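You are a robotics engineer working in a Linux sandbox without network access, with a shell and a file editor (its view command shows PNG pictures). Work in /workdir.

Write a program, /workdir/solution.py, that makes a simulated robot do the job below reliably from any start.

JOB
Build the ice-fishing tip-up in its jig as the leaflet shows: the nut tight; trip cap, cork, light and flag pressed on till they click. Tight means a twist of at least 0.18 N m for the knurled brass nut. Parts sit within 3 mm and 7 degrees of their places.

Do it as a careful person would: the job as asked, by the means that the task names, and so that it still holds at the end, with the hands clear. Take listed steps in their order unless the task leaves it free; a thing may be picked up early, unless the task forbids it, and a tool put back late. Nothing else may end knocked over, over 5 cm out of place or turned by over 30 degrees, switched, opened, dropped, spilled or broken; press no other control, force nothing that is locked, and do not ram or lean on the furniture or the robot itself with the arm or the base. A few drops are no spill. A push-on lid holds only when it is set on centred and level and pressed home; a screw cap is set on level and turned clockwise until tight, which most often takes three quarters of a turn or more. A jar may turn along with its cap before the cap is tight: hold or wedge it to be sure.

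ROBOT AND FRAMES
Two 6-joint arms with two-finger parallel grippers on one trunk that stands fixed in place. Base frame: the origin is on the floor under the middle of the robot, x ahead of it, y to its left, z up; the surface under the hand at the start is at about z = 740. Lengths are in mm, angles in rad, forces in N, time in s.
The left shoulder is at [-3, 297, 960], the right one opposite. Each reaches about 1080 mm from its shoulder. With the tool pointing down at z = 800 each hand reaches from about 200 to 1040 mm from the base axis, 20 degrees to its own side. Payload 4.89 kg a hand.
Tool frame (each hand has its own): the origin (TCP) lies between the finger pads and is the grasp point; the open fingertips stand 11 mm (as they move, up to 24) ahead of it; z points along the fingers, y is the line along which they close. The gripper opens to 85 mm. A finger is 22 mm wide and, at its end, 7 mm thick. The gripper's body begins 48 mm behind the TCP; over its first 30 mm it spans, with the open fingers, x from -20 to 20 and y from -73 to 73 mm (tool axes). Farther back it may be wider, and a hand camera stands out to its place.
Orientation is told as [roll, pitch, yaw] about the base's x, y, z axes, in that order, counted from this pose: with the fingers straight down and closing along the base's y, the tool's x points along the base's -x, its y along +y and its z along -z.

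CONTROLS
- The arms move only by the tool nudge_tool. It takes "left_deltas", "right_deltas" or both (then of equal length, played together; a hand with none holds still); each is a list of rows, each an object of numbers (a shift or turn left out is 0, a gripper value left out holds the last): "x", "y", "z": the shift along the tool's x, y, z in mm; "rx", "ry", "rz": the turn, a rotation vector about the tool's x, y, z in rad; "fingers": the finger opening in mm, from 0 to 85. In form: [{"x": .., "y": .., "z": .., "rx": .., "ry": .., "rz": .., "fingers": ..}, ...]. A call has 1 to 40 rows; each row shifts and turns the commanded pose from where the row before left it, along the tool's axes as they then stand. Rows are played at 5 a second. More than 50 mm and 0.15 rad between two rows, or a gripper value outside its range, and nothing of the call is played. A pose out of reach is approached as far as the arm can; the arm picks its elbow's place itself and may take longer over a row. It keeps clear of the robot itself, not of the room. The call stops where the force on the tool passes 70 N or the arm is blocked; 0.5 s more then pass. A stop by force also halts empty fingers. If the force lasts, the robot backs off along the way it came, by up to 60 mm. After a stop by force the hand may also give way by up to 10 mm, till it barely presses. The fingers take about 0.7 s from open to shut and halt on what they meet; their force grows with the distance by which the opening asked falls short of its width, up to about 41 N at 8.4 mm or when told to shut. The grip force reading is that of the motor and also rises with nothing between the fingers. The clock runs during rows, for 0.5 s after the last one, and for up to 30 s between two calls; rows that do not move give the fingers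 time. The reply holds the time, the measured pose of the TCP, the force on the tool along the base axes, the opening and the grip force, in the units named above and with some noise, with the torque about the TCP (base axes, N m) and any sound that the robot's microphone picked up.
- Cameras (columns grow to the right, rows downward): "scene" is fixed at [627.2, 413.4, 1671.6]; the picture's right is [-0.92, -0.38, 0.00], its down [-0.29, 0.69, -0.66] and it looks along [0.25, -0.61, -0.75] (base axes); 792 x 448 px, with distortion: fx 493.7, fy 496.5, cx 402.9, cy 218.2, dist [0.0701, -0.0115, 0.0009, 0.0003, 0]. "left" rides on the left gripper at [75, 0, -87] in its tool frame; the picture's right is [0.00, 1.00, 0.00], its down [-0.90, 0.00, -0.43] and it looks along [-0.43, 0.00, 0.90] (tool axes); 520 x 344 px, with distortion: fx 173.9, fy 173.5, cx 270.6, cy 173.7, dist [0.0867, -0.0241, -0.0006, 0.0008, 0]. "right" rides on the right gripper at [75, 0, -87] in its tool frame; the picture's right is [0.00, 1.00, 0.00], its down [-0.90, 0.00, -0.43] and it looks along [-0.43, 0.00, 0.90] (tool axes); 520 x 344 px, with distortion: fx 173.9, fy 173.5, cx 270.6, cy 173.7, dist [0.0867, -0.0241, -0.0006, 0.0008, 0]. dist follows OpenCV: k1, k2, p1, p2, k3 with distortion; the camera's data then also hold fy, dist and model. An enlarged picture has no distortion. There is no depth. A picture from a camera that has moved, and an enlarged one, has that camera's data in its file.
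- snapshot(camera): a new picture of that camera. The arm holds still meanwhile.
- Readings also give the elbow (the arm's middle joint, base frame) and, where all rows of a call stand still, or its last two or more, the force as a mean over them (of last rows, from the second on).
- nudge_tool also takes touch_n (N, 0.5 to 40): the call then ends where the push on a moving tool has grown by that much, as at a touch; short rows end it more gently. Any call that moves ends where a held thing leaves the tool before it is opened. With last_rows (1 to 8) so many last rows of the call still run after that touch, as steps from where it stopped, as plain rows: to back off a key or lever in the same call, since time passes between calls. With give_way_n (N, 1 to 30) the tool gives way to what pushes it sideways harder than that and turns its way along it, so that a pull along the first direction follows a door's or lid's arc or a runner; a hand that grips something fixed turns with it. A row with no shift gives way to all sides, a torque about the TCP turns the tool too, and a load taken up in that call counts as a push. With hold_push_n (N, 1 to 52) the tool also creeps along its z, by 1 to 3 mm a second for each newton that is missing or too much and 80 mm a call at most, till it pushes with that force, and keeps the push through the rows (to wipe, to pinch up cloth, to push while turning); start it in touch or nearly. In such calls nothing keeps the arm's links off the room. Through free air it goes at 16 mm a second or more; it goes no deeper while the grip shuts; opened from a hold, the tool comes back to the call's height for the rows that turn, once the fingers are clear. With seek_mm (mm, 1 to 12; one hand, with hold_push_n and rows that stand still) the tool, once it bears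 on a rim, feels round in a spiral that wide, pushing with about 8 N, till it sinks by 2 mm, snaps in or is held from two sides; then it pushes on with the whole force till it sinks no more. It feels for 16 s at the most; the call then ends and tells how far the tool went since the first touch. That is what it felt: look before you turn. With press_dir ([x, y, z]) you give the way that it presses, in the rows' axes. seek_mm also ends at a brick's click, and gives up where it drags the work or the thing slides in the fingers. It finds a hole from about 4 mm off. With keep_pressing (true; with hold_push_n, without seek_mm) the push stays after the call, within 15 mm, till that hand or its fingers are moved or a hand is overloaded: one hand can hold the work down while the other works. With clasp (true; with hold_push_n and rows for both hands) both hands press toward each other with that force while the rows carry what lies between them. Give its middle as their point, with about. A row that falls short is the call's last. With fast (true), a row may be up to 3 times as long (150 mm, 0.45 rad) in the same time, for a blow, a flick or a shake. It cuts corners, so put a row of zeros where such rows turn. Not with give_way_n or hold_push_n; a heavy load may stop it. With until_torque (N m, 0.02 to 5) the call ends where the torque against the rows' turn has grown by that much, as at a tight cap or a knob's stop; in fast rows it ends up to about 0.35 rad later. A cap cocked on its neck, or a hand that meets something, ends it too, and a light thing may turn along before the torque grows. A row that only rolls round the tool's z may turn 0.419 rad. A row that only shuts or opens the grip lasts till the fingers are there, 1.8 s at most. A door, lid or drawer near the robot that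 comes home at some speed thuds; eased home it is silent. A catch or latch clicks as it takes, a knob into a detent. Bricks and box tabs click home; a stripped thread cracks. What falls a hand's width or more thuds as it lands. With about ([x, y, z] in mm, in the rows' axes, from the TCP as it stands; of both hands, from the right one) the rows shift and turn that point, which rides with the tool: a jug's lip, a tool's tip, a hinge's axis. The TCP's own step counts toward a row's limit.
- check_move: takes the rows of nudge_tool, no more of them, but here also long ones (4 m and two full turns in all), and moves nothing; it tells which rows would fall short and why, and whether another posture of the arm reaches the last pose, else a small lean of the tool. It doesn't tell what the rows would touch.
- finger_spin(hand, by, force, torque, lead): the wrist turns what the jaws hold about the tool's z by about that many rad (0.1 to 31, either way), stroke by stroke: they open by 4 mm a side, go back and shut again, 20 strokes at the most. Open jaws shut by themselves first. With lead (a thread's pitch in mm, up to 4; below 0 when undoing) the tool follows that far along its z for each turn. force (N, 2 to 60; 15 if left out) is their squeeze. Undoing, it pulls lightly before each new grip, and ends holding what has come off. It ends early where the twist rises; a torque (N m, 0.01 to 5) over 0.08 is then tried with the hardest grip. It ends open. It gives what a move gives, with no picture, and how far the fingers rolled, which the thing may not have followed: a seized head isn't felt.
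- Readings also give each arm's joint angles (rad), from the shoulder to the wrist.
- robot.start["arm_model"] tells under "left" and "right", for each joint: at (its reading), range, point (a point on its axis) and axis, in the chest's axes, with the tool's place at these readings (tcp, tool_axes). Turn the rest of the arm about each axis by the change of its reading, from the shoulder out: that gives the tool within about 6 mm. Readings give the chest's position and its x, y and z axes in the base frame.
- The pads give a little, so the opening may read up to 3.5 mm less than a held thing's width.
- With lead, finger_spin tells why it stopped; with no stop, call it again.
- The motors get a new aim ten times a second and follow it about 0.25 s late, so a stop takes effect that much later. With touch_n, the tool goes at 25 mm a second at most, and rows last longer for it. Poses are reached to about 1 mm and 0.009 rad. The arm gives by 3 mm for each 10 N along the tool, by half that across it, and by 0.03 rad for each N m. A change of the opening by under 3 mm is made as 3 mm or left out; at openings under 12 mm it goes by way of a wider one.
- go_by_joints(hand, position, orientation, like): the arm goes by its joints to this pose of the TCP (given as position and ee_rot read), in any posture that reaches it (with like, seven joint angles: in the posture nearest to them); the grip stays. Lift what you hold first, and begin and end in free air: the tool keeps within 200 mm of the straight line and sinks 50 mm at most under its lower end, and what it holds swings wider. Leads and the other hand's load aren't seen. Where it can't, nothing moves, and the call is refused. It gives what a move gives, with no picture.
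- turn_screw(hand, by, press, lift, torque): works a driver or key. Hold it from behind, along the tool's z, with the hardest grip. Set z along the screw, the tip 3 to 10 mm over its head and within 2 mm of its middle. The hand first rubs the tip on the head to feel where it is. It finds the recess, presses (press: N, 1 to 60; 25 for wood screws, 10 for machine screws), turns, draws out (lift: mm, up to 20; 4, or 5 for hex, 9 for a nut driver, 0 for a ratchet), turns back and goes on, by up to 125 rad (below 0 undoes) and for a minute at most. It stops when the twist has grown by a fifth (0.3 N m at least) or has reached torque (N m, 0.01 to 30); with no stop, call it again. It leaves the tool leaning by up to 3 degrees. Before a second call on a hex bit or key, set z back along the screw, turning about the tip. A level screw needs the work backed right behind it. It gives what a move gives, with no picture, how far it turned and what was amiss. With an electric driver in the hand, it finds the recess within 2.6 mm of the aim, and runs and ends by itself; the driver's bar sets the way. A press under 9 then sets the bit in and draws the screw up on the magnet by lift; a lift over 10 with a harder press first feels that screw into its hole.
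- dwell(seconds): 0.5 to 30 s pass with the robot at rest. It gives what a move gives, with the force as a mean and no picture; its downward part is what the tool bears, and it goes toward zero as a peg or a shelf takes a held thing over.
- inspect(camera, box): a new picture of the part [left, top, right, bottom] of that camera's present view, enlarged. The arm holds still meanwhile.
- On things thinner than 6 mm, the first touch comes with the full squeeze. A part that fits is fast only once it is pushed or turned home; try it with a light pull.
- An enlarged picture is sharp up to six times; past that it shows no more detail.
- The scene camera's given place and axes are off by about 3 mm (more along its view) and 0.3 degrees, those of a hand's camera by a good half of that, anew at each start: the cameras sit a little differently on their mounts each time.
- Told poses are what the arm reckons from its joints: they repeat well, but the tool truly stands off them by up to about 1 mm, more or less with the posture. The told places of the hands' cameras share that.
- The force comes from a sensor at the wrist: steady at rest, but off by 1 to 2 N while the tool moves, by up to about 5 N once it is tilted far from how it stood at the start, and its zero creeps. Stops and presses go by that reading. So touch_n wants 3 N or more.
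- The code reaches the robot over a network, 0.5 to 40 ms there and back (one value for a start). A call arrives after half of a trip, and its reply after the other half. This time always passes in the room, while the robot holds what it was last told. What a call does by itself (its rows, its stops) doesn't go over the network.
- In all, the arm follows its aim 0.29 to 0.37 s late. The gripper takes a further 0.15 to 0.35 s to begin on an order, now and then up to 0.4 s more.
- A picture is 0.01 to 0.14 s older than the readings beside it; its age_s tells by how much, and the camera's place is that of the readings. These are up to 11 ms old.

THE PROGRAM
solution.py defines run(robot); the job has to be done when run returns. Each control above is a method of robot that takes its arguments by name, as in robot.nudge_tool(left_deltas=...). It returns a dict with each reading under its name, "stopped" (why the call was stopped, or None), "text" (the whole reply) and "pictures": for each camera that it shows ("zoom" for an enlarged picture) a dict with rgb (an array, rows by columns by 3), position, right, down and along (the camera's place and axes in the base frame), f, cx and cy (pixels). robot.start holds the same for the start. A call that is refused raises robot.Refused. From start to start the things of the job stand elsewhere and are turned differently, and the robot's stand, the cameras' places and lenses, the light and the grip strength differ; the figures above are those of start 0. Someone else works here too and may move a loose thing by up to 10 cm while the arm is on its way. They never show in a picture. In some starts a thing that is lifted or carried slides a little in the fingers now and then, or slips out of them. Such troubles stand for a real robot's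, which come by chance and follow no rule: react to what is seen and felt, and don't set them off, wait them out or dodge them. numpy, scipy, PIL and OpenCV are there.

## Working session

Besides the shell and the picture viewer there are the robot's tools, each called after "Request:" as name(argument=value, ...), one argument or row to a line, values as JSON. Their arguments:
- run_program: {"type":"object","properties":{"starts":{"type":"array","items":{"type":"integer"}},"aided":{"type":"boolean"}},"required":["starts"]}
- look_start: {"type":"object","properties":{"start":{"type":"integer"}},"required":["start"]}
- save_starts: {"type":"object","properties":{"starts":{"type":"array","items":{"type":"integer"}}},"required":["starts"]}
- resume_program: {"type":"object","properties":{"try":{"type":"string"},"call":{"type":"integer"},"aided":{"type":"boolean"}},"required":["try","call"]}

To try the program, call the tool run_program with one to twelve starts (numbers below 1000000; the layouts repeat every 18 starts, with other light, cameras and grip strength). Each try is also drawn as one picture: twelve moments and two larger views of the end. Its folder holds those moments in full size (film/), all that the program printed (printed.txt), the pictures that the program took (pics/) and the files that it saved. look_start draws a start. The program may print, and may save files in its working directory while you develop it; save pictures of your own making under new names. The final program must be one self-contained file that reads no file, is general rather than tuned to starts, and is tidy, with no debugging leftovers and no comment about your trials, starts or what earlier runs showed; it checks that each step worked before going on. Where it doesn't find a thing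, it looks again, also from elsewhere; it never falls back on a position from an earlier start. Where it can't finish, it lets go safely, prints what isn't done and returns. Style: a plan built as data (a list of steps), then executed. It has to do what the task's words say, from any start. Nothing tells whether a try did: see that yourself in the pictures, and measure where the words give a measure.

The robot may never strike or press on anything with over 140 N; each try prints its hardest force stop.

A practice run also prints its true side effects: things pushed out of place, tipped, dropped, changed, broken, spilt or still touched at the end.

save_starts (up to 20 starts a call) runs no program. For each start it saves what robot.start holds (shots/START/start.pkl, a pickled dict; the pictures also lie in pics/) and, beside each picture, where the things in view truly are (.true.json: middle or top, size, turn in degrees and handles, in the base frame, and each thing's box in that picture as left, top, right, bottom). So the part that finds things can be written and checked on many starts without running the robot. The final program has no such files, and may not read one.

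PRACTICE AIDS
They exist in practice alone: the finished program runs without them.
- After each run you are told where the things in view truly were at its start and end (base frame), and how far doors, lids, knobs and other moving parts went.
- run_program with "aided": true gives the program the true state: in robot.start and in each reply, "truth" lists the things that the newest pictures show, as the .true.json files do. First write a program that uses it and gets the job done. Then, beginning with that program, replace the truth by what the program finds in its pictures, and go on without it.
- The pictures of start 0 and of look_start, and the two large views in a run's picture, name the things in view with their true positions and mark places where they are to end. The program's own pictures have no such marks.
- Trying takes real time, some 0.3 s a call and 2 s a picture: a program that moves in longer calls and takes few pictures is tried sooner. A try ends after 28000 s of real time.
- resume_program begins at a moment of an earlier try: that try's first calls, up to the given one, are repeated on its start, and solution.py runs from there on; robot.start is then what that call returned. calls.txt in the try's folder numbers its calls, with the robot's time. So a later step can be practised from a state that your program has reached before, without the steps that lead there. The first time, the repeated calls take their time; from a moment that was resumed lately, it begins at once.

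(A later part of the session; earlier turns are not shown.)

```bash
cd /workdir; cat src/30_sight.py src/40_arm.py
```

```text
# ---------------------------------------------------------------------------
# Sight: match the shapes to pictures, first by colour and then by edges.
# ---------------------------------------------------------------------------

# Colours from lit to shaded: log lightness, log red / green and log green / blue, less those of the mat.
SWATCHES = {
    "mat": [(0.15, 0.02, -0.02), (-0.6, -0.05, 0.06)],
    "black": [(-0.25, 0.21, -0.17), (-1.1, 0.2, -0.1), (-2.2, 0.15, 0.15), (-1.5, 0.55, 0.1)],
    "brass": [(0.38, 0.31, 0.05), (-0.1, 0.42, 0.5), (-0.7, 0.53, 1.4)],
    "green": [(0.1, -0.25, 0.3), (-0.1, -0.6, 0.42), (-0.5, -1.0, 0.65), (-1.3, -0.5, 0.8)],
    "orange": [(0.3, 0.55, 0.03), (0.0, 0.85, 0.05), (-0.5, 0.88, 0.65), (-0.8, 0.93, 1.4)],
    "pale": [(0.48, 0.3, 0.0), (0.2, 0.37, 0.06), (-0.3, 0.4, 0.22)],
    "paper": [(0.65, 0.23, -0.13), (0.15, 0.29, -0.06), (-0.5, 0.33, 0.03), (-1.2, 0.42, 0.2)],
    "red": [(0.08, 0.8, -0.13), (-0.25, 1.25, -0.06), (-0.85, 1.65, 0.22)],
    "steel": [(0.55, 0.2, -0.17), (0.0, 0.22, -0.15), (-0.4, 0.42, 0.15)],
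    "umber": [(0.1, 0.42, 0.02), (-0.8, 0.58, 0.34), (-1.3, 0.68, 0.65)],
    "white": [(0.65, 0.23, -0.13), (0.15, 0.25, -0.08), (-0.3, 0.27, -0.03)],
    "wood": [(0.25, 0.57, 0.03), (-0.2, 0.72, 0.29), (-0.6, 0.82, 0.65), (-1.0, 0.9, 1.3)],
}
SWATCH_SPREAD = np.array([0.3, 0.13, 0.13], np.float32)
COLOURS = list(SWATCHES)


def bilinear(image, uv):
    return cv2.remap(image, uv.astype(np.float32), None, cv2.INTER_LINEAR, borderMode=cv2.BORDER_REPLICATE)


@lru_cache(maxsize=None)
def likeness_table():
    """How much each tint of a 64-step cube is like each colour, from 0 to 1."""
    cube = np.stack(np.meshgrid(*[np.arange(64, dtype=np.float32)] * 3, indexing="ij"), axis=-1).reshape(-1, 3)
    tints = (cube * (0.06, 0.05, 0.05) + (-2.5, -1.3, -0.9)) / SWATCH_SPREAD
    slack = 1 + 0.8 * np.clip(-0.5 - tints[:, 0] * SWATCH_SPREAD[0], 0, 1.5)
    table = []
    for colour, swatches in SWATCHES.items():
        nodes = np.array(swatches) / SWATCH_SPREAD
        squares = [((tints - a - np.outer(np.clip((tints - a) @ (b - a) / ((b - a) @ (b - a)), 0, 1), b - a)) ** 2).sum(axis=1)
                   for a, b in zip(nodes, nodes[1:])]
        table.append(1 / (1 + (np.minimum.reduce(squares) / (1 if colour == "mat" else slack ** 2)) ** 2))
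    table = np.array(table, np.float32)
    table[1:] *= 1 - table[0]
    return table


class View:
    """One undistorted picture from the hand; covers are (shape, pose) pairs that may stand in front."""

    def __init__(self, picture, tool, mount, fingers):
        self.rgb, self.focal = picture["rgb"], picture["f"]
        self.centre = np.array([picture["cx"], picture["cy"]]) - 0.5
        self.size = np.array(self.rgb.shape[1::-1])
        self.tool, self.camera = tool, tool @ mount
        self.fingers, self.covers = (fingers, tool), []

    @property
    def eye(self):
        return self.camera[:3, 3]

    def local(self, points):
        return (points - self.eye) @ self.camera[:3, :3]

    def project(self, points):
        local = self.local(points)
        return local[..., :2] / np.maximum(local[..., 2:], 1.0) * self.focal + self.centre

    def inside(self, uv, border=1):
        return ((uv >= border) & (uv <= self.size - 1 - border)).all(axis=-1)

    def sees(self, points, border=1):
        seen = self.inside(self.project(points), border)
        for shape, pose in [self.fingers] + self.covers:
            back = inverse(pose)
            seen[seen] = ~shape.hides(carry(back, points[seen]), carry(back, self.eye))
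        return seen

    @cached_property
    def smooth(self):
        """A picture in which equal contrasts count alike in light and shade."""
        return cv2.GaussianBlur(np.log(self.rgb.astype(np.float32) + 40), (0, 0), 1.0)

    @cached_property
    def tints(self):
        """Each pixel's place in the likeness table; the mat serves as the grey card."""
        red, green, blue = cv2.split(np.log(cv2.GaussianBlur(self.rgb, (0, 0), 0.7).astype(np.float32) + 12))
        tint = np.dstack([(red + green + blue) / 3, red - green, green - blue])
        greenish = tint[((tint > (4.0, -0.4, 0.05)) & (tint < (5.4, -0.08, 0.4))).all(axis=2)]
        mat = (4.93, -0.19, 0.18)
        if len(greenish) > 0.04 * red.size:
            mat = np.percentile(greenish[::7, 0], 70), *np.median(greenish[::7, 1:], axis=0)
        cell = np.clip(np.rint((tint - mat - (-2.5, -1.3, -0.9)) / (0.06, 0.05, 0.05)), 0, 63).astype(np.int32)
        return cell @ np.array([4096, 64, 1], np.int32)

    def likeness(self, colour):
        return likeness_table()[COLOURS.index(colour)][self.tints]

    def accounted_for(self):
        """Pixels that show the fingers or a known thing."""
        masks = {}
        for shape, pose in [self.fingers] + self.covers:
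            for solid in shape.solids:
                corners = carry(pose @ solid.pose, solid.hull())
                if (self.local(corners)[:, 2] > 10).any():
                    outline = cv2.convexHull(np.clip(self.project(corners), -2e4, 2e4).astype(np.int32))
                    colour = None if solid is STAND_SHEET else solid.colour
                    mask = masks.setdefault(colour, np.zeros(self.rgb.shape[:2], np.uint8))
                    cv2.fillConvexPoly(mask, outline, 1)
        return np.logical_or.reduce([(cv2.dilate(mask, np.ones((5, 5))) > 0) & (colour is None or self.likeness(colour) > 0.2)
                                     for colour, mask in masks.items()])

    def evidence(self, colours):
        """For each colour and pixel, from -1 (something else) to 1 (that colour), with a rim of zeros."""
        known = self.accounted_for()
        maps = np.array([np.where(known, 0, 2 * self.likeness(colour) - 1) for colour in colours], np.float32)
        return np.pad(maps, ((0, 0), (1, 1), (1, 1)))


class Template:
    """Coloured points on the skin of a thing in a given pose, for trying at many places."""

    DIRECTIONS = np.array([Z] + [carry(turn(Z, a) @ turn(Y, slant), Z) for slant in (20, 42, 66) for a in range(0, 360, 30)])

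    def __init__(self, shape, pose, count=300):
        points, normals, _ = shape.skin
        paint = np.full(len(points), "", "U8")
        for solid, local in zip(shape.solids, shape.local):
            paint[solid.distance(carry(local, points)) < 0.2] = solid.colour or ""
        shown = np.array([np.clip(normals @ d - 0.15, 0, 0.7) * ~shape.hides(points + 0.3 * normals, 1e4 * d)
                          for d in self.DIRECTIONS @ pose[:3, :3]], np.float32)
        keep = np.random.default_rng(0).permutation(np.flatnonzero((paint != "") & (shown.mean(axis=0) > 0.03)))
        self.colours, which, sizes = np.unique(paint[keep], return_inverse=True, return_counts=True)
        rank = np.cumsum(np.eye(len(sizes))[which], axis=0)[np.arange(len(which)), which]
        order = np.argsort(rank / np.sqrt(sizes[which]))[:count]
        self.points, self.shown, self.which = carry(pose, points[keep[order]]), shown[:, keep[order]], which[order]
        self.middle = carry(pose, shape.middle)
        tops = np.flatnonzero((self.shown[0] > 0.5) & (self.which == np.argmax(sizes)))
        crowding = (np.linalg.norm(self.points[tops, None] - self.points[tops], axis=2) < 3 * shape.step).sum(axis=1)
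        self.anchor = tops[np.argmax(crowding)]

    def score(self, sights, places, count=None):
        """Summed evidence, and the weight of the points that tell anything, for places (x, y, yaw in rad)."""
        points, which = self.points[:count].T.astype(np.float32), self.which[:count]
        feet = np.column_stack([places[:, :2], np.full(len(places), TABLE)])
        turns = Rotation.from_rotvec(np.outer(places[:, 2], Z)).as_matrix().reshape(-1, 3, 3)
        total, weight = np.zeros((2, len(places)))
        for view, evidence in sights:
            slack = view.focal * np.linalg.norm(points, axis=0).max() / np.maximum(view.local(feet)[:, 2:], 50)
            near = np.flatnonzero(view.inside(view.project(feet), -slack))
            for some in np.array_split(near, 1 + len(near) * len(which) // 200_000):
                axes = (view.camera[:3, :3].T @ turns[some]).astype(np.float32)
                local = axes @ points + view.local(feet[some]).astype(np.float32)[:, :, None]
                towards = np.einsum("mi,mij->mj", view.eye - feet[some] - self.middle, turns[some])
                shown = self.shown[np.argmax(towards @ self.DIRECTIONS.T, axis=1), :count] / len(which)
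                depth = np.maximum(local[:, 2], 1) / view.focal
                u, v = (np.clip(local[:, i] / depth + view.centre[i] + 1.5, 0, view.size[i] + 1).astype(int) for i in (0, 1))
                values = evidence[which, v, u]
                total[some] += (shown * values).sum(axis=1)
                weight[some] += (shown * (values != 0)).sum(axis=1)
        return total, weight


@lru_cache(maxsize=None)
def rest_template(thing, rest):
    return Template(thing.shape, thing.laid(rest))


def colour_matches(views, thing, rest, area, count=4):
    """Distinct poses in an area (a convex outline) at which the thing's colours fit best."""
    template, step = rest_template(thing, rest), thing.shape.step
    sights = [(view, view.evidence(template.colours)) for view in views]
    anchor = template.points[template.anchor]
    seeds = grid_in(area, step, TABLE + anchor[2])
    lit = np.zeros(len(seeds), bool)
    for view, evidence in sights:
        u, v = np.clip(view.project(seeds) + 1.5, 0, view.size + 1).astype(int).T
        lit |= evidence[template.which[template.anchor], v, u] > 0
    yaws = np.radians(spaced(0, rest.period, min(15, math.degrees(step / thing.shape.radius))))
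    if not lit.any():
        return []
    places = np.vstack([np.column_stack([seeds[lit, :2] - carry(turn(Z, math.degrees(yaw)), anchor)[:2], np.full(lit.sum(), yaw)])
                        for yaw in yaws])
    for points, kept in ((20, 12000), (70, 3000), (None, 3000)):
        total, weight = template.score(sights, places, points)
        places = places[np.argsort(-total / np.sqrt(weight + 0.2))[:kept]]
    matches = []
    while len(places) and len(matches) < count:
        x, y, yaw = places[0]
        matches.append(shift(x, y, TABLE) @ turn(Z, math.degrees(yaw)) @ thing.laid(rest))
        turned = np.abs(np.sin((places[:, 2] - yaw) * 180 / max(rest.period, 1))) > 0.2
        places = places[turned | (np.hypot(places[:, 0] - x, places[:, 1] - y) > max(12, 0.2 * thing.shape.radius))]
    return matches


def colour_support(views, shape, pose):
    """From -1 to 1: how well the pictures show the shape's colours at that pose; little in sight counts little."""
    foot = shift(*carry(pose, shape.middle)[:2], TABLE)
    template = Template(shape, inverse(foot) @ pose)
    total, weight = template.score([(v, v.evidence(template.colours)) for v in views], np.array([[*foot[:2, 3], 0]]))
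    return float(total[0] / (weight[0] + 0.06))


def mat_outline(views, centre, radius):
    """Convex outline of the work mat, as far as it lies within a radius."""
    cells = np.stack(np.meshgrid(*[np.arange(c - radius, c + radius, 8.0) for c in centre[:2]], [TABLE]), axis=-1)[:, :, 0]
    votes = np.zeros(cells.shape[:2], np.float32)
    for view in views:
        uv = view.project(cells)
        votes += view.inside(uv) * (bilinear(view.likeness("mat"), uv) > 0.7)
    green = (votes > 0) & (np.linalg.norm(cells[..., :2] - centre[:2], axis=2) < radius)
    _, labels = cv2.connectedComponents(cv2.morphologyEx(green.astype(np.uint8), cv2.MORPH_OPEN, np.ones((5, 5))))
    largest = labels == 1 + np.argmax(np.bincount(labels.ravel(), minlength=2)[1:])
    return outline_of(cells[largest]) if largest.any() else None


def edge_matches(view, shape, pose, reach):
    """For the shape's edges: points, picture normals, distances (mm) to the picture's edges, strengths."""
    points, tangents = shape.edges(carry(inverse(pose), view.eye))
    points, tangents = carry(pose, points), tangents @ pose[:3, :3].T
    seen = view.sees(points, 3)
    points, tangents = points[seen], tangents[seen]
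    if len(points) < 5:
        return None
    uv = view.project(points)
    along = unit(view.project(points + 0.1 * tangents) - uv)
    normals = along[:, ::-1] * (1, -1)
    scale = view.local(points)[:, 2] / view.focal
    span = max(2.0, reach / np.median(scale))
    pitch = max(0.5, span / 24)
    offsets = np.arange(-round(span / pitch) - 2, round(span / pitch) + 3) * pitch
    lines = uv[:, None] + offsets[:, None] * normals[:, None]
    profile = sum(bilinear(view.smooth, lines + k * along[:, None]) for k in (-1.5, 0, 1.5)) / 3
    slope = np.linalg.norm(profile[:, 2:] - profile[:, :-2], axis=2) / min(2 * pitch, 3)
    left, middle, right = slope[:, :-2], slope[:, 1:-1], slope[:, 2:]
    offsets = offsets[2:-2]
    merit = np.where((middle >= left) & (middle > right), np.sqrt(middle), 0) * np.exp(-(offsets / span) ** 2)
    at = np.arange(len(points)), merit.argmax(axis=1)
    bend = np.minimum(left[at] - 2 * middle[at] + right[at], -1e-9)
    found = offsets[at[1]] + pitch * np.clip((left[at] - right[at]) / (2 * bend), -0.5, 0.5)
    strength = np.where(merit[at] > 0, np.clip((middle[at] - 0.012) / 0.06, 0, 1), 0)
    return points, normals, found * scale, strength, span * np.median(scale)


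def edge_gradients(view, points, normals):
    """Direction (base frame) in which moving each point moves it along its picture normal."""
    local = view.local(points)
    return np.column_stack([normals, -(normals * local[:, :2]).sum(axis=1) / local[:, 2]]) @ view.camera[:3, :3].T


def twisted(pose, point, twist):
    return shift(*twist[:3]) @ about(point, turn(np.degrees(twist[3:6]))) @ pose


def robust_step(rows, gaps, trust, reach, stiffness, moved):
    """Least squares that lets go of stray matches and keeps near the first guess."""
    step = np.zeros(len(moved))
    for tolerance in (1.0, 0.6, 0.4, 0.3):
        weight = trust / (1 + ((gaps - rows @ step) / (tolerance * reach)) ** 2) ** 2
        step = np.linalg.solve(rows.T @ (rows * weight[:, None]) + stiffness, rows.T @ (gaps * weight) - stiffness @ moved)
    return step


def fit_edges(views, shape, pose, give, within=4.0, axes=np.eye(3)):
    """Move a pose till the shape's edges lie on the pictures' edges.

    give tells how far it may plausibly be off along (mm) and about (degrees) the three axes.
    """
    both = np.kron(np.eye(2), axes)
    stiffness = both @ np.diag(1 / np.r_[give[:3], np.radians(give[3:])] ** 2) @ both.T
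    moved = np.zeros(6)
    for reach in np.geomspace(within, 0.6, 2 + round(2.8 * math.log(within / 0.6))):
        middle = carry(pose, shape.middle)
        matches = [(v, m) for v in views if (m := edge_matches(v, shape, pose, reach))]
        if not matches:
            break
        rows, gaps, trust, spans = [], [], [], []
        for view, (points, normals, gap, strength, span) in matches:
            gradient = edge_gradients(view, points, normals)
            rows.append(np.hstack([gradient, np.cross(points - middle, gradient)]))
            gaps.append(gap)
            trust.append(strength / (0.5 + 0.5 * span) ** 2)
            spans.append(np.full(len(gap), span))
        rows, gaps, trust, spans = (np.concatenate(a) for a in (rows, gaps, trust, spans))
        step = robust_step(rows, gaps, trust, spans, stiffness, moved)
        moved += step
        pose = twisted(pose, middle, step)
    return pose


def edge_support(views, shape, pose, ways=()):
    """Share of the shape's edges that the pictures bear out; with ways, the least share among edges across each."""
    matches = [(view, match) for view in views if (match := edge_matches(view, shape, pose, 1.0))]
    if not matches:
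        return 0.0
    hits = np.concatenate([strength * (np.abs(gap) < 0.5 * span) for _, (_, _, gap, strength, span) in matches])
    gradients = np.vstack([unit(edge_gradients(view, *match[:2])) for view, match in matches])
    weights = [np.ones(len(hits))] + [(gradients @ way) ** 4 for way in ways]
    return float(min((hits @ weight + 0.5) / (weight.sum() + 1) for weight in weights))


def fit_mount(views, shape, pose, mount):
    """Fit a standing thing's pose together with the camera's place on the tool; views need several wrist turns."""
    stiffness = np.diag(1 / np.r_[10, 10, 0.3, np.radians([0.05, 0.05, 3]), 2, 2, 2, np.radians([0.25] * 3)] ** 2)
    moved = np.zeros(12)
    for reach in (5, 4, 3, 3, 2, 2, 1.5, 1.5, 1, 1, 0.7, 0.7):
        middle = carry(pose, shape.middle)
        rows, gaps, trust = [], [], []
        for view in views:
            view.camera = view.tool @ mount
            if match := edge_matches(view, shape, pose, reach):
                points, normals, gap, strength, _ = match
                gradient = edge_gradients(view, points, normals)
                own = -gradient @ view.camera[:3, :3]
                rows.append(np.hstack([gradient, np.cross(points - middle, gradient), own, np.cross(view.local(points), own)]))
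                gaps.append(gap)
                trust.append(strength)
        rows, gaps, trust = (np.concatenate(a) for a in (rows, gaps, trust))
        step = robust_step(rows, gaps, trust, reach, stiffness, moved)
        moved += step
        pose, mount = twisted(pose, middle, step), mount @ shift(*step[6:9]) @ turn(np.degrees(step[9:]))
    return pose, mount
# ---------------------------------------------------------------------------
# The working arm: its shape, its kinematics and its moves.
# ---------------------------------------------------------------------------

HAND, OTHER_HAND = "right", "left"
PAD_WIDTH = 22.0
ARM_RADIUS, WRIST_RADIUS = 61.0, 44.0
CAMERA_MOUNT = shift(75, 0, -87) @ turn(Y, -25.5) @ turn(Z, 90)


def fingertip(opening):
    """How far the fingertips stand ahead of the TCP."""
    return float(np.interp(opening, (0, 20, 28, 40, 60, 72, 85), (23.8, 23.7, 23.3, 22.0, 18.6, 15.3, 11.0)))


def link(start, end, width, thickness):
    """A bar between two points."""
    start, end = np.array(start, float), np.array(end, float)
    ends = (-thickness / 2, np.linalg.norm(end - start) + thickness / 2)
    return Block(width, thickness, ends, pose=shift(*start) @ swing(Z, end - start))


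@lru_cache(maxsize=None)
def fingers_shape(opening):
    half, tip = opening / 2, fingertip(opening)
    solids = [Block(36, 52, (-70, -48)), Block(40, 86, (-106, -66))]
    for side in (-1, 1):
        knuckle = (0, side * (58 + opening / 16), -70 - opening / 4)
        solids += [Block(PAD_WIDTH, (side * half, side * (half + 7.5)), (tip - 38, tip)),
                   Block(20, (side * (half + 7), side * (half + 13.5)), (tip - 50, tip - 7)),
                   link((0, side * 13, -82), (0, side * (half + 8), tip - 47), 36, 13),
                   link(knuckle, (0, side * (half + 25), tip - 51), 28, 14)]
    return Shape(solids, 8)


GRIPPER_BODY = Shape([
    Round((-300, -104), 78), Block((-56, -30), 34, (-126, -84)),
    Block(28, 30, 28, pose=shift(82, 0, -102) @ turn(Y, -25.5)), link((36, 0, -123), (72, 0, -106), 14, 14)], 10)


class Kinematics:
    """A six-joint arm with three parallel middle joints, elbow up."""

    def __init__(self, model, chest):
        used = [0, 1, 3, 4, 5, 6]
        points, axes = np.array(model["point"])[used] + chest, np.array(model["axis"])[used]
        flat = points - np.outer((points - points[0]) @ axes[1], axes[1])
        self.base, self.limits = points[0], np.array(model["range"])[used]
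        self.upper, self.fore = (np.linalg.norm(flat[i + 1] - flat[i]) for i in (1, 2))
        self.aside = (points[4] - points[0]) @ axes[1]
        self.wrist = abs((points[5] - points[4]) @ axes[4])
        self.tool = abs((np.array(model["tcp"]) + chest - points[4]) @ axes[5])
        self.reach = self.upper + self.fore + math.hypot(self.wrist, self.tool)

    def frames(self, q):
        """Elbow, the wrist's three corners and the tool's pose."""
        out = np.array([math.cos(q[0]), math.sin(q[0]), 0])
        side = cross(Z, out)
        upper, fore, axis = (math.sin(a) * out + math.cos(a) * Z
                             for a in (q[1], q[1] + q[2], q[1] + q[2] - q[3] + math.pi / 2))
        elbow = self.base + self.upper * upper
        first = elbow + self.fore * fore
        second = first + self.aside * side
        third = second + self.wrist * axis
        z = math.sin(q[4]) * cross(side, axis) + math.cos(q[4]) * side
        x = -math.cos(q[5]) * axis - math.sin(q[5]) * cross(z, axis)
        pose = np.eye(4)
        pose[:3] = np.column_stack([x, cross(z, x), z, third + self.tool * z])
        return elbow, first, second, third, pose

    def pose(self, q):
        return self.frames(q)[-1]

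    def joints(self, pose, spare=0.0):
        """Joint angles for a pose, or None unless it is reached with some mm to spare."""
        x, z = pose[:3, 0], pose[:3, 2]
        centre = pose[:3, 3] - self.tool * z - self.base
        radius = math.hypot(*centre[:2])
        if radius < 2 * self.aside:
            return None
        pan = math.atan2(centre[1], centre[0]) - math.asin(self.aside / radius)
        out, side = np.array([math.cos(pan), math.sin(pan), 0]), np.array([-math.sin(pan), math.cos(pan), 0])
        if abs(z @ side) > 0.94:
            return None
        axis = unit(cross(z, side))
        first = centre - self.wrist * axis
        far, high = first @ out, first[2]
        span = math.hypot(far, high)
        if not 200 < span < self.upper + self.fore - 4 - spare:
            return None
        elbow = math.acos((span ** 2 - self.upper ** 2 - self.fore ** 2) / (2 * self.upper * self.fore))
        shoulder = math.atan2(far, high) - math.asin(self.fore * math.sin(elbow) / span)
        pitch = shoulder + elbow + math.pi / 2 - math.atan2(axis @ out, axis[2])
        q = np.array([pan, shoulder, elbow, pitch, math.acos(z @ side), math.atan2(axis @ pose[:3, 1], -axis @ x)])
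        margin = 0.03 + spare * 0.01
        return q if ((q > self.limits[:, 0] + margin) & (q < self.limits[:, 1] - margin)).all() else None

    def links(self, q):
        """Points along the middle of the arm's long links, and of the wrist housings."""
        elbow, first, second, third, _ = self.frames(q)
        side, axis = unit(second - first), unit(third - second)
        arm = [np.linspace((self.base + elbow) / 2, elbow, 8) + 138 * side, np.linspace(elbow, elbow + 138 * side, 5),
               np.linspace(elbow, first + 8 * unit(first - elbow), 20) + 7 * side]
        wrist = [np.linspace(first - 28 * side, second, 8), np.linspace(second - 28 * axis, third, 6)]
        return np.vstack(arm), np.vstack(wrist)


def straight(start, end, step=40.0, turn_step=0.13):
    """Poses along the straight way to end, without start."""
    twist = turn_of(inverse(start) @ end)
    way = end[:3, 3] - start[:3, 3]
    n = max(1, math.ceil(max(np.linalg.norm(way) / step, np.linalg.norm(twist) / turn_step)))
    return [shift(*(way * k / n)) @ start @ turn(np.degrees(twist) * k / n) for k in range(1, n + 1)]


class Arm:
    """Sends poses to a hand as rows, and keeps its latest readings."""

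    def __init__(self, robot, hand):
        self.robot, self.hand = robot, hand
        self.reading = robot.start
        self.aim = self.pose
        self.lens = robot.start["pictures"][hand]
        self.mount = CAMERA_MOUNT
        self.heard = ""

    def read(self, name):
        return np.array(self.reading[f"{self.hand}_{name}"], float)

    @property
    def pose(self):
        pose = shift(*self.read("position"))
        pose[:3, :3] = Rotation.from_euler("xyz", self.read("ee_rot")).as_matrix()
        return pose @ FINGERS_DOWN

    @property
    def opening(self):
        return float(self.read("width"))

    def call(self, control, **arguments):
        """Run a control and tell why it was stopped; afterwards the commanded pose is taken to lie near the measured one."""
        self.reading = getattr(self.robot, control)(**arguments)
        self.heard += self.reading["text"]
        pose = self.pose
        lead = np.clip(self.aim[:3, 3] - pose[:3, 3], -0.6, 0.6)
        lean = np.clip(turn_of(self.aim @ inverse(pose)), -0.0045, 0.0045)
        self.aim = shift(*lead) @ about(pose[:3, 3], turn(np.degrees(lean))) @ pose
        return self.reading["stopped"] or ("a link touches something" if "leant on" in self.reading["text"] else None)

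    def play(self, poses, fingers=None, **options):
        """Go through the poses; tells why the motion was stopped, or None."""
        for first in range(0, len(poses), 40):
            rows = []
            for pose in poses[first:first + 40]:
                delta = inverse(self.aim) @ pose
                rows.append(dict(zip(("x", "y", "z", "rx", "ry", "rz"), map(float, [*delta[:3, 3], *turn_of(delta)]))))
                self.aim = pose
            if fingers is not None:
                rows[0]["fingers"] = float(fingers)
            if stopped := self.call("nudge_tool", **{f"{self.hand}_deltas": rows}, **options):
                return stopped
        return None

    def line(self, goal, step=40.0, **options):
        return self.play(straight(self.aim, goal, step), **options)

    def settle(self, goal, point=np.zeros(3)):
        """Go to a pose in free air, and work off what a point of the tool's frame is still off by."""
        for attempt in range(4):
            error = carry(goal, point) - carry(self.pose, point)
            if np.linalg.norm(turn_of(goal @ inverse(self.pose))) > 0.009 or np.linalg.norm(error) > 3:
                aim = goal
            elif np.linalg.norm(error * (1, 1, 0.6)) > 0.45 + 0.1 * attempt:
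                aim = shift(*0.7 * error) @ self.aim
            else:
                return
            if self.line(aim):
                return

    def fingers(self, opening):
        self.play([self.aim], fingers=opening)

    def zoom(self, box):
        """A picture of a part of the camera's frame, as a view that remembers the tool's pose."""
        picture = self.robot.inspect(camera=self.hand, box=[int(round(v)) for v in box])["pictures"]["zoom"]
        tool = shift(*self.read("position"))
        axes = Rotation.from_matrix(np.column_stack([picture[k] for k in ("right", "down", "along")])).as_matrix()
        tool[:3, :3] = axes @ CAMERA_MOUNT[:3, :3].T
        return View(picture, tool, self.mount, fingers_shape(round(self.opening)))

    def look(self, points, border=8.0):
        """The largest picture that holds the points with a border (mm) round them."""
        local = carry(inverse(self.pose @ self.mount), points)
        local = local[local[:, 2] > 20] if (local[:, 2] > 20).any() else np.array([Z * 100])
        flat = np.clip(local[:, :2] / local[:, 2:], -1.6, 1.6)
        square = np.minimum((flat ** 2).sum(axis=1, keepdims=True), 2.0)
        uv = flat * (1 + self.lens["dist"][0] * square + self.lens["dist"][1] * square ** 2) * self.lens["f"]
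        uv += self.lens["cx"], self.lens["cy"]
        size = np.array(self.lens["rgb"].shape[1::-1])
        margin = border * self.lens["f"] / np.median(local[:, 2])
        low, high = np.clip(uv.min(axis=0) - margin, 0, size), np.clip(uv.max(axis=0) + margin, 0, size)
        half = size / 2 * np.clip(((high - low) / size).max(), 1 / 5.5, 1)
        middle = np.clip((low + high) / 2, half, size - half)
        return self.zoom([*(middle - half), *(middle + half)])
```

```bash
cd /workdir; cat src/50_bench.py src/70_scout.py
```

```text
# ---------------------------------------------------------------------------
# The bench: what stands where, how much room the arm has, and ways through the air.
# ---------------------------------------------------------------------------

class Trouble(Exception):
    """Something that keeps a step from being done."""


@dataclass(frozen=True)
class Bench:
    """What is known to stand about, and tool poses at which a grasp has failed.

    Until all is found, floor keeps the arm high.
    """
    kinematics: Kinematics
    poses: dict = field(default_factory=dict)
    stands: tuple = ()
    mat: np.ndarray = None
    floor: float = TABLE
    failures: tuple = ()

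    def but(self, changes):
        """The bench as it would be with things moved, or taken away (None)."""
        poses = {thing: pose for thing, pose in {**self.poses, **changes}.items() if pose is not None}
        return replace(self, poses=poses)

    @cached_property
    def covers(self):
        return [(thing.shape, pose) for thing, pose in self.poses.items()] + [(STAND.shape, p) for p in self.stands]

    @cached_property
    def obstacles(self):
        return self.covers + [(STAND_RIBS, pose) for pose in self.stands]

    @cached_property
    def boxes(self):
        """For all obstacles: the maps from the base frame to their bounding boxes, and the boxes' half sizes."""
        maps = np.array([inverse(pose @ shift(*shape.middle)) for shape, pose in self.obstacles]).reshape(-1, 4, 4)
        return maps, np.array([shape.half for shape, _ in self.obstacles]).reshape(-1, 3)

    def headroom(self, shape, pose):
        """Height of a shape over the table; beside the mat other things may lie."""
        corners = carry(pose, shape.hull)
        low = corners[:, 2].min() - self.floor
        if self.mat is not None and low < 60:
            low = (corners[:, 2] - 30 * (depth_in(self.mat, corners) < -30)).min() - self.floor
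        return low

    def room_for(self, shape, pose, far):
        maps, halves = self.boxes
        relative = maps @ pose @ shift(*shape.middle)
        apart = (np.abs(relative[:, :3, 3]) - np.abs(relative[:, :3, :3]) @ shape.half - halves).max(axis=1)
        for i in np.argsort(apart):
            if far < max(apart[i], 0):
                break
            far = gap((shape, pose), self.obstacles[i], far)
        return far

    def room_round(self, points, radius, far):
        """The room round balls of some radius."""
        maps, halves = self.boxes
        far = min(far + radius, points[:, 2].min() - self.floor - 10)
        local = maps[:, :3, :3] @ points.T + maps[:, :3, 3:]
        for i in np.flatnonzero((np.abs(local) < halves[:, :, None] + far).all(axis=1).any(axis=1)):
            shape = self.obstacles[i][0]
            far = shape.nearest(local[i].T + shape.middle, far)
        return far - radius

    def room(self, tool, opening, far=12.0):
        """The least gap round the arm at a pose; its bulkier parts count as nearer than they are."""
        fingers = fingers_shape(round(opening))
        if self.headroom(fingers, tool) < 0.8 or (far := self.room_for(fingers, tool, far)) <= 0:
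            return -1.0
        far = min(self.headroom(GRIPPER_BODY, tool), self.room_for(GRIPPER_BODY, tool, far + 5)) - 5
        if far <= 0 or (joints := self.kinematics.joints(tool)) is None:
            return -1.0
        arm, wrist = self.kinematics.links(joints)
        far = GRIPPER_BODY.nearest(carry(inverse(tool), arm), far + ARM_RADIUS) - ARM_RADIUS
        return min(self.room_round(arm, ARM_RADIUS + 3, far), self.room_round(wrist, WRIST_RADIUS + 5, far))

    def room_with(self, tool, opening, load, far=12.0):
        """The same with a load, which is a (shape, pose in the hand) pair or None."""
        far = self.room(tool, opening, far)
        if load is None or far <= 0:
            return far
        shape, pose = load[0], tool @ load[1]
        return self.room_for(shape, pose, min(far, self.headroom(shape, pose)))

    def arc(self, start, end, step):
        """Poses between two sets of joint angles, each a row apart."""
        count = 1
        while True:
            poses = [self.kinematics.pose(q) for q in np.linspace(start, end, count + 1)]
            if all(len(straight(a, b, step, step / 215)) == 1 for a, b in zip(poses, poses[1:])):
                return poses[1:]
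            count += 1 + count // 4

    def detours(self, start, goal):
        """Chains of joint angles to go by: direct, ever higher and nearer to the base, then by way of a station."""
        kinematics, random = self.kinematics, np.random.default_rng(0)

        def raised(pose, up, inward, back=0.0):
            way = up * Z + inward * unit((kinematics.base - pose[:3, 3]) * (1, 1, 0))
            return kinematics.joints(shift(*way) @ pose @ shift(z=-back), spare=5)

        yield []
        for up, inward in ((40, 0), (80, 20), (130, 50), (180, 90), (240, 140), (60, 80), (120, 160)):
            height = min(start[2, 3], goal[2, 3]) + up
            yield [raised(pose, max(0, height - pose[2, 3]), inward * (pose[2, 3] < height)) for pose in (start, goal)]
            yield [raised(start, up, inward), raised(goal, up, inward)]
        azimuth = heading(start[:3, 3] + goal[:3, 3] - 2 * kinematics.base)
        for _ in range(80):
            first, last = (raised(pose, *random.uniform(0, (200, 150, 80))) for pose in (start, goal))
            middle = kinematics.joints(self.station(azimuth, *random.uniform((550, 950), (750, 1150))))
            if first is not None and last is not None:
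                yield [first, np.r_[middle[:5], first[5]], np.r_[middle[:5], last[5]], last]

    def route(self, start, roll, goal, opening, load=None):
        """Poses that lead to the goal, or None; tight ways are a last resort and are gone slowly.

        Roll is the wrist's last angle at the start.
        """
        rooms = [self.room_with(pose, opening, load, 25) for pose in (start, goal)]
        first, last = self.kinematics.joints(start, spare=-3), self.kinematics.joints(goal)
        if first is None or last is None:
            return None
        first[5] += 2 * math.pi * round((roll - first[5]) / (2 * math.pi))

        def is_free(pose, share):
            needed = min(22, *(room - 1 + 0.1 * np.linalg.norm((pose - end)[:3, 3]) for room, end in zip(rooms, (start, goal))))
            return self.room_with(pose, opening, load, 25) >= min(needed, share * needed)

        for share, step, count in ((1, 30, 40), (0.6, 20, 50), (0.3, 12, None)):
            for vias in itertools.islice(self.detours(start, goal), count):
                if all(via is not None for via in vias):
                    chain = [first, *vias, last]
                    poses = [pose for a, b in zip(chain, chain[1:]) for pose in self.arc(a, b, step)][:-1]
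                    if all(is_free(pose, share) for pose in poses):
                        return poses + [goal]
        return None

    def station(self, azimuth, radius, height, tilt=0.0):
        """A tool pose in polar terms about the arm's base, tilted outward."""
        return (shift(*self.kinematics.base[:2], height) @ turn(Z, azimuth) @ shift(radius)
                @ turn(Y, -tilt) @ FINGERS_DOWN)

    def area(self, beyond, radius):
        """Outline of the mat and a little beyond, within a radius of the arm's base."""
        points = grid_in(self.mat + beyond * unit(self.mat - self.mat.mean(axis=0)), 10, TABLE)
        return outline_of(points[np.linalg.norm((points - self.kinematics.base)[:, :2], axis=1) < radius])


def facing(point, azimuth, tilt, roll, distance, aside=10.0):
    """A tool pose that points at a spot from a distance, tilted toward an azimuth."""
    return shift(*point) @ turn(Z, azimuth) @ turn(Y, -tilt) @ turn(Z, roll) @ FINGERS_DOWN @ shift(-aside, 0, -distance)
# ---------------------------------------------------------------------------
# Scouting: move the camera about and keep the bench up to date.
# ---------------------------------------------------------------------------

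OPEN = 85.0
CLEAR_BOX, WIDE_BOX = (130, 0, 410, 185), (90, 0, 450, 215)
SURVEY = [(a, 650, 1080, 0) for a in (-20, 3, 26, 49)] + [(a, 830, 1080, 8) for a in (48, 34, 20, 6, -8, -22)]
SURVEY_AFAR = [(a, 780, 1200, 38) for a in (-8, 18, 44)]
SURVEY_AGAIN = [(a, 790, 1050, 25) for a in (-26, -13, 0, 13, 27, 41, 55)] + [(a, 700, 1060, -8) for a in (56, 38, 15, -8, -30)]
SEARCH_ORDER = (HOLDER, ORANGE_STICK, PALE_STICK, SPOOL, FLAG, SHAFT, LIGHT, RED_WASHER, STEEL_WASHER, RACK, CAP, TUBE, NUT, CORK)
FARTHEST = 1090.0
CERTAIN, SURE, LIKELY, BORNE_OUT = 1.02, 0.8, 0.62, 0.5
PARTS = [step.part for step in PLAN]


def quality(views, shape, pose):
    return 0.6 * colour_support(views, shape, pose) + edge_support(views, shape, pose)


def settled(views, thing, pose, within):
    """The pose of a thing that lies about, fitted to the pictures."""
    loose = (2.5, 0.5, 0.5) if thing.grips else (0.3, 0.1, 0.1)
    fitted = fit_edges(views, thing.shape, pose, np.array([within, within, *loose, 5]), within)
    floor = min(TABLE - 0.5, underside(thing, pose))
    return shift(z=max(0, floor - underside(thing, fitted))) @ fitted


def underside(thing, pose):
    return carry(pose, thing.shape.hull)[:, 2].min()


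def borne_out(views, thing, pose):
    """Edge support overall, and the least across any of the thing's level axes."""
    level = [axis for axis in pose[:3, :3].T if abs(axis[2]) < 0.8]
    return edge_support(views, thing.shape, pose), edge_support(views, thing.shape, pose, level)


def best_match(views, thing, rests, area, count=4):
    """Quality and pose of the best match in an area."""
    matches = [(0.0, None)]
    for rest in rests:
        for pose in colour_matches(views, thing, rest, area, count):
            for guess in [pose] + [pose @ turn(Z, 180)] * (thing is STAND):
                fitted = settled(views, thing, guess, 1.2 * thing.shape.step)
                matches.append((quality(views, thing.shape, fitted), fitted))
    return max(matches, key=lambda match: match[0])


class Scout:
    load = None

    def __init__(self, robot):
        self.arm = Arm(robot, HAND)
        kinematics = Kinematics(robot.start["arm_model"][HAND], np.array(robot.start["chest position"]))
        self.bench = Bench(kinematics, floor=TABLE + 280)

    def note(self, thing, pose):
        self.bench = self.bench.but({thing: pose})

    def go(self, goal):
        """Travel to a pose, if there is a way."""
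        arm = self.arm
        poses = self.bench.route(arm.aim, arm.read("joint angles")[-1], goal, arm.opening, self.load)
        if poses and arm.play(poses):
            raise Trouble("the arm was stopped on its way")
        return bool(poses)

    def travel(self, goal):
        if not self.go(goal):
            raise Trouble("there is no free way for the arm")

    def set_fingers(self, opening):
        """Change the opening, after backing away to where there is room for that."""
        arm = self.arm
        if abs(arm.opening - opening) < 3:
            return
        for distance, direction in itertools.product((0, 30, 60, 100, 150), (Z, -arm.aim[:3, 2])):
            pose = shift(*direction * distance) @ arm.aim
            if all(self.bench.room(pose, width, 6) >= 6 for width in np.linspace(arm.opening, opening, 4)):
                if distance == 0 or self.go(pose):
                    return arm.fingers(opening)
        raise Trouble("there is no room to move the fingers")

    def without(self, views, thing):
        """The views, with all other things marked as covers."""
        for view in views:
            view.covers = self.bench.but({thing: None}).covers
        return views

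    def sweep(self, stations, box=CLEAR_BOX):
        return [self.arm.zoom(box) for station in stations if self.go(self.bench.station(*station))]

    def survey(self):
        """Find the furniture, tune the camera's mount on the jig, and find the parts."""
        views, afar = self.sweep(SURVEY), self.sweep(SURVEY_AFAR, WIDE_BOX)
        mat = mat_outline(views + afar, self.bench.kinematics.base, 1300)
        if mat is None:
            raise Trouble("the work mat isn't found")
        self.bench = replace(self.bench, mat=mat)
        for enough in (LIKELY, LIKELY, CERTAIN):
            score, pose = best_match(self.without(views + afar, None), STAND, STAND.rests, self.bench.area(250, 1400), 8)
            if score < enough:
                break
            self.bench = replace(self.bench, stands=self.bench.stands + (pose,))
        if not self.spot(JIG, views) and not self.spot(JIG, views + self.sweep(SURVEY_AGAIN), LIKELY):
            raise Trouble("the jig isn't found")
        self.bench = replace(self.bench, floor=TABLE + 170)
        views += self.calibrate()
        for view in views + afar:
            view.camera = view.tool @ self.arm.mount
        self.bench = replace(self.bench, stands=tuple(settled(self.without(views + afar, None), STAND, pose, 6)
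                                                      for pose in self.bench.stands))
        missing = [thing for thing in SEARCH_ORDER if not self.spot(thing, views)]
        if missing:
            views += self.sweep(SURVEY_AGAIN)
            for thing in missing:
                self.spot(thing, views, LIKELY)
        self.bench = replace(self.bench, floor=TABLE)

    def spot(self, thing, views, enough=SURE):
        """Search the pictures for a thing; the likelier rests are tried first."""
        area = self.bench.area(5, FARTHEST)
        best = 0.0, None
        for rests in (thing.rests[:2 if thing is FLAG else 1], thing.rests[1:]):
            if best[0] < SURE + 0.1:
                best = max(best, best_match(self.without(views, thing), thing, rests, area), key=lambda match: match[0])
        if best[0] >= enough:
            self.note(thing, best[1])
        return best[0] >= enough

    def calibrate(self):
        """Look at the jig with the wrist turned several ways, and fit both the jig and the mount."""
        jig, views = self.bench.poses[JIG], []
        outward = jig[:3, 3] - self.bench.kinematics.base
        if jig[:3, 0] @ outward < 0:
            jig = jig @ turn(Z, 180)
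        for roll, tilt, distance in ((0, 25, 230), (100, 8, 200), (0, 0, 135), (-100, 8, 200), (-150, 8, 240)):
            if self.go(facing(carry(jig, Z * 60), heading(outward), tilt, roll, distance)):
                views += [self.arm.look(carry(jig, JIG.shape.hull), 10), self.arm.look(carry(jig, [Z * 20]), 40)]
        if len(views) < 6:
            raise Trouble("the jig is out of reach")
        jig, self.arm.mount = fit_mount(self.without(views, JIG), JIG.shape, jig, self.arm.mount)
        self.note(JIG, jig)
        return views[::2]

    def viewpoints(self, thing, points):
        """Tool poses from which some points are well seen, each from another side than those before."""
        bench, middle = self.bench, (points.min(axis=0) + points.max(axis=0)) / 2
        covers = [(shape, inverse(pose)) for shape, pose in bench.but({thing: None}).covers]
        azimuth, near = heading(middle - bench.kinematics.base), 80 + 0.5 * np.linalg.norm(points - middle, axis=1).max()
        points, options = points[::1 + len(points) // 40], []
        for (side, tilt), roll, more in itertools.product(
                [(0, 0), (0, 20), (0, 42), (-65, 30), (65, 30), (-35, 45), (35, 45), (180, 20)], (0, -80, 80, 155), (0, 70, 150)):
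            tool = facing(middle, azimuth + side, tilt, roll - side, near + more, 25)
            if (cost := strain(bench.kinematics, tool)) < math.inf:
                eye = carry(tool, self.arm.mount[:3, 3])
                hidden = np.logical_or.reduce([shape.hides(carry(back, points), carry(back, eye)) for shape, back in covers])
                options.append([0.6 * cost + more / 70 + 6 * hidden.mean(), unit(eye - middle), tool])
        while options:
            here = self.arm.aim
            options.sort(key=lambda option: -option[0] - 0.15 * np.linalg.norm(turn_of(inverse(here) @ option[2])))
            _, direction, tool = options.pop()
            if all(bench.room(tool, opening, 15) >= 15 for opening in (OPEN, 30)):
                yield tool
                for option in options:
                    option[0] += 0.12 * max(0, 35 - angle_between(direction, option[1]))

    def close_looks(self, thing, points, count=2, border=14.0):
        self.set_fingers(OPEN)
        reached = (tool for tool in itertools.islice(self.viewpoints(thing, points), 8) if self.go(tool))
        return self.without([self.arm.look(points, border) for _ in itertools.islice(reached, count)], thing)

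    def refined(self, views, thing, pose, within):
        """A loose thing's fitted pose. The shaft's foot is hidden in the holder, but stands square with it."""
        pose = settled(views, thing, pose, within)
        if thing is SHAFT and pose[2, 2] > 0.9:
            holder = self.bench.poses.get(HOLDER, self.bench.poses[JIG])
            pose = pose @ turn(Z, (heading(holder[:3, 0]) - heading(pose[:3, 0]) + 45) % 90 - 45)
        return pose

    def confirm(self, thing, guesses):
        """Close pictures of a thing, if they bear out one of some poses at the same place; it is then noted there.

        A thing that fits none of them well may be propped up on something, or hang over an edge.
        """
        self.note(thing, guesses[0])
        views = self.close_looks(thing, carry(guesses[0], thing.shape.cloud))
        poses = [self.refined(views, thing, guess, 5) for guess in guesses]
        fits = [(borne_out(views, thing, pose), pose) for pose in poses]
        if max(sum(support) for support, _ in fits) < 1.25 and len(views) > 1:
            poses = [fit_edges(views, thing.shape, pose, np.full(6, 8.0), within) for pose in poses for within in (6, 12)]
            fits += [(np.array(borne_out(views, thing, pose)) - 0.12, pose) for pose in poses]
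        (overall, least), pose = max(fits, key=lambda fit: sum(fit[0]))
        found = overall >= BORNE_OUT and least >= (0.45 if len(guesses) == 1 else 0.3)
        self.note(thing, pose if found else None)
        return views if found else None

    def search(self, thing, views):
        """Search the pictures for a thing in any rest, and look closely at the likely places."""
        area = self.bench.area(5, FARTHEST)
        matches = [best_match(self.without(views, thing), thing, [rest], area) for rest in thing.rests]
        poses = [pose for score, pose in sorted(matches, key=lambda match: -match[0]) if score > LIKELY - 0.1]
        while poses:
            middle = carry(poses[0], thing.shape.middle)
            near = [np.linalg.norm(carry(pose, thing.shape.middle) - middle) < 30 for pose in poses]
            guesses = list(itertools.compress(poses, near))
            if close := self.confirm(thing, guesses + [about(middle, turn(Z, 180)) @ pose for pose in guesses]):
                return close
            poses = [pose for pose, is_near in zip(poses, near) if not is_near]
        return None

    def locate(self, thing):
        """Close pictures of a loose thing. If it isn't where it was, search round there and then everywhere."""
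        views = []
        if (last := self.bench.poses.get(thing)) is not None:
            if close := self.confirm(thing, [last]):
                return close
            around = carry(last, thing.shape.middle) * (1, 1, 0) + Round.circle(130 + thing.shape.radius / 2, TABLE, 40)[0]
            views = self.close_looks(thing, around, 3, 0)
            if close := self.search(thing, views):
                return close
        for stations in (SURVEY, SURVEY_AGAIN):
            views += self.sweep(stations)
            if close := self.search(thing, views):
                return close
        raise Trouble(f"the {thing.name} isn't found")

    def look_again(self, things):
        """Search the bench for those of the things that no longer lie where they did."""
        views = self.sweep(SURVEY)
        for thing in things:
            pose = self.bench.poses.get(thing)
            if pose is None or quality(self.without(views, thing), thing.shape, pose) < LIKELY:
                self.spot(thing, views)
```

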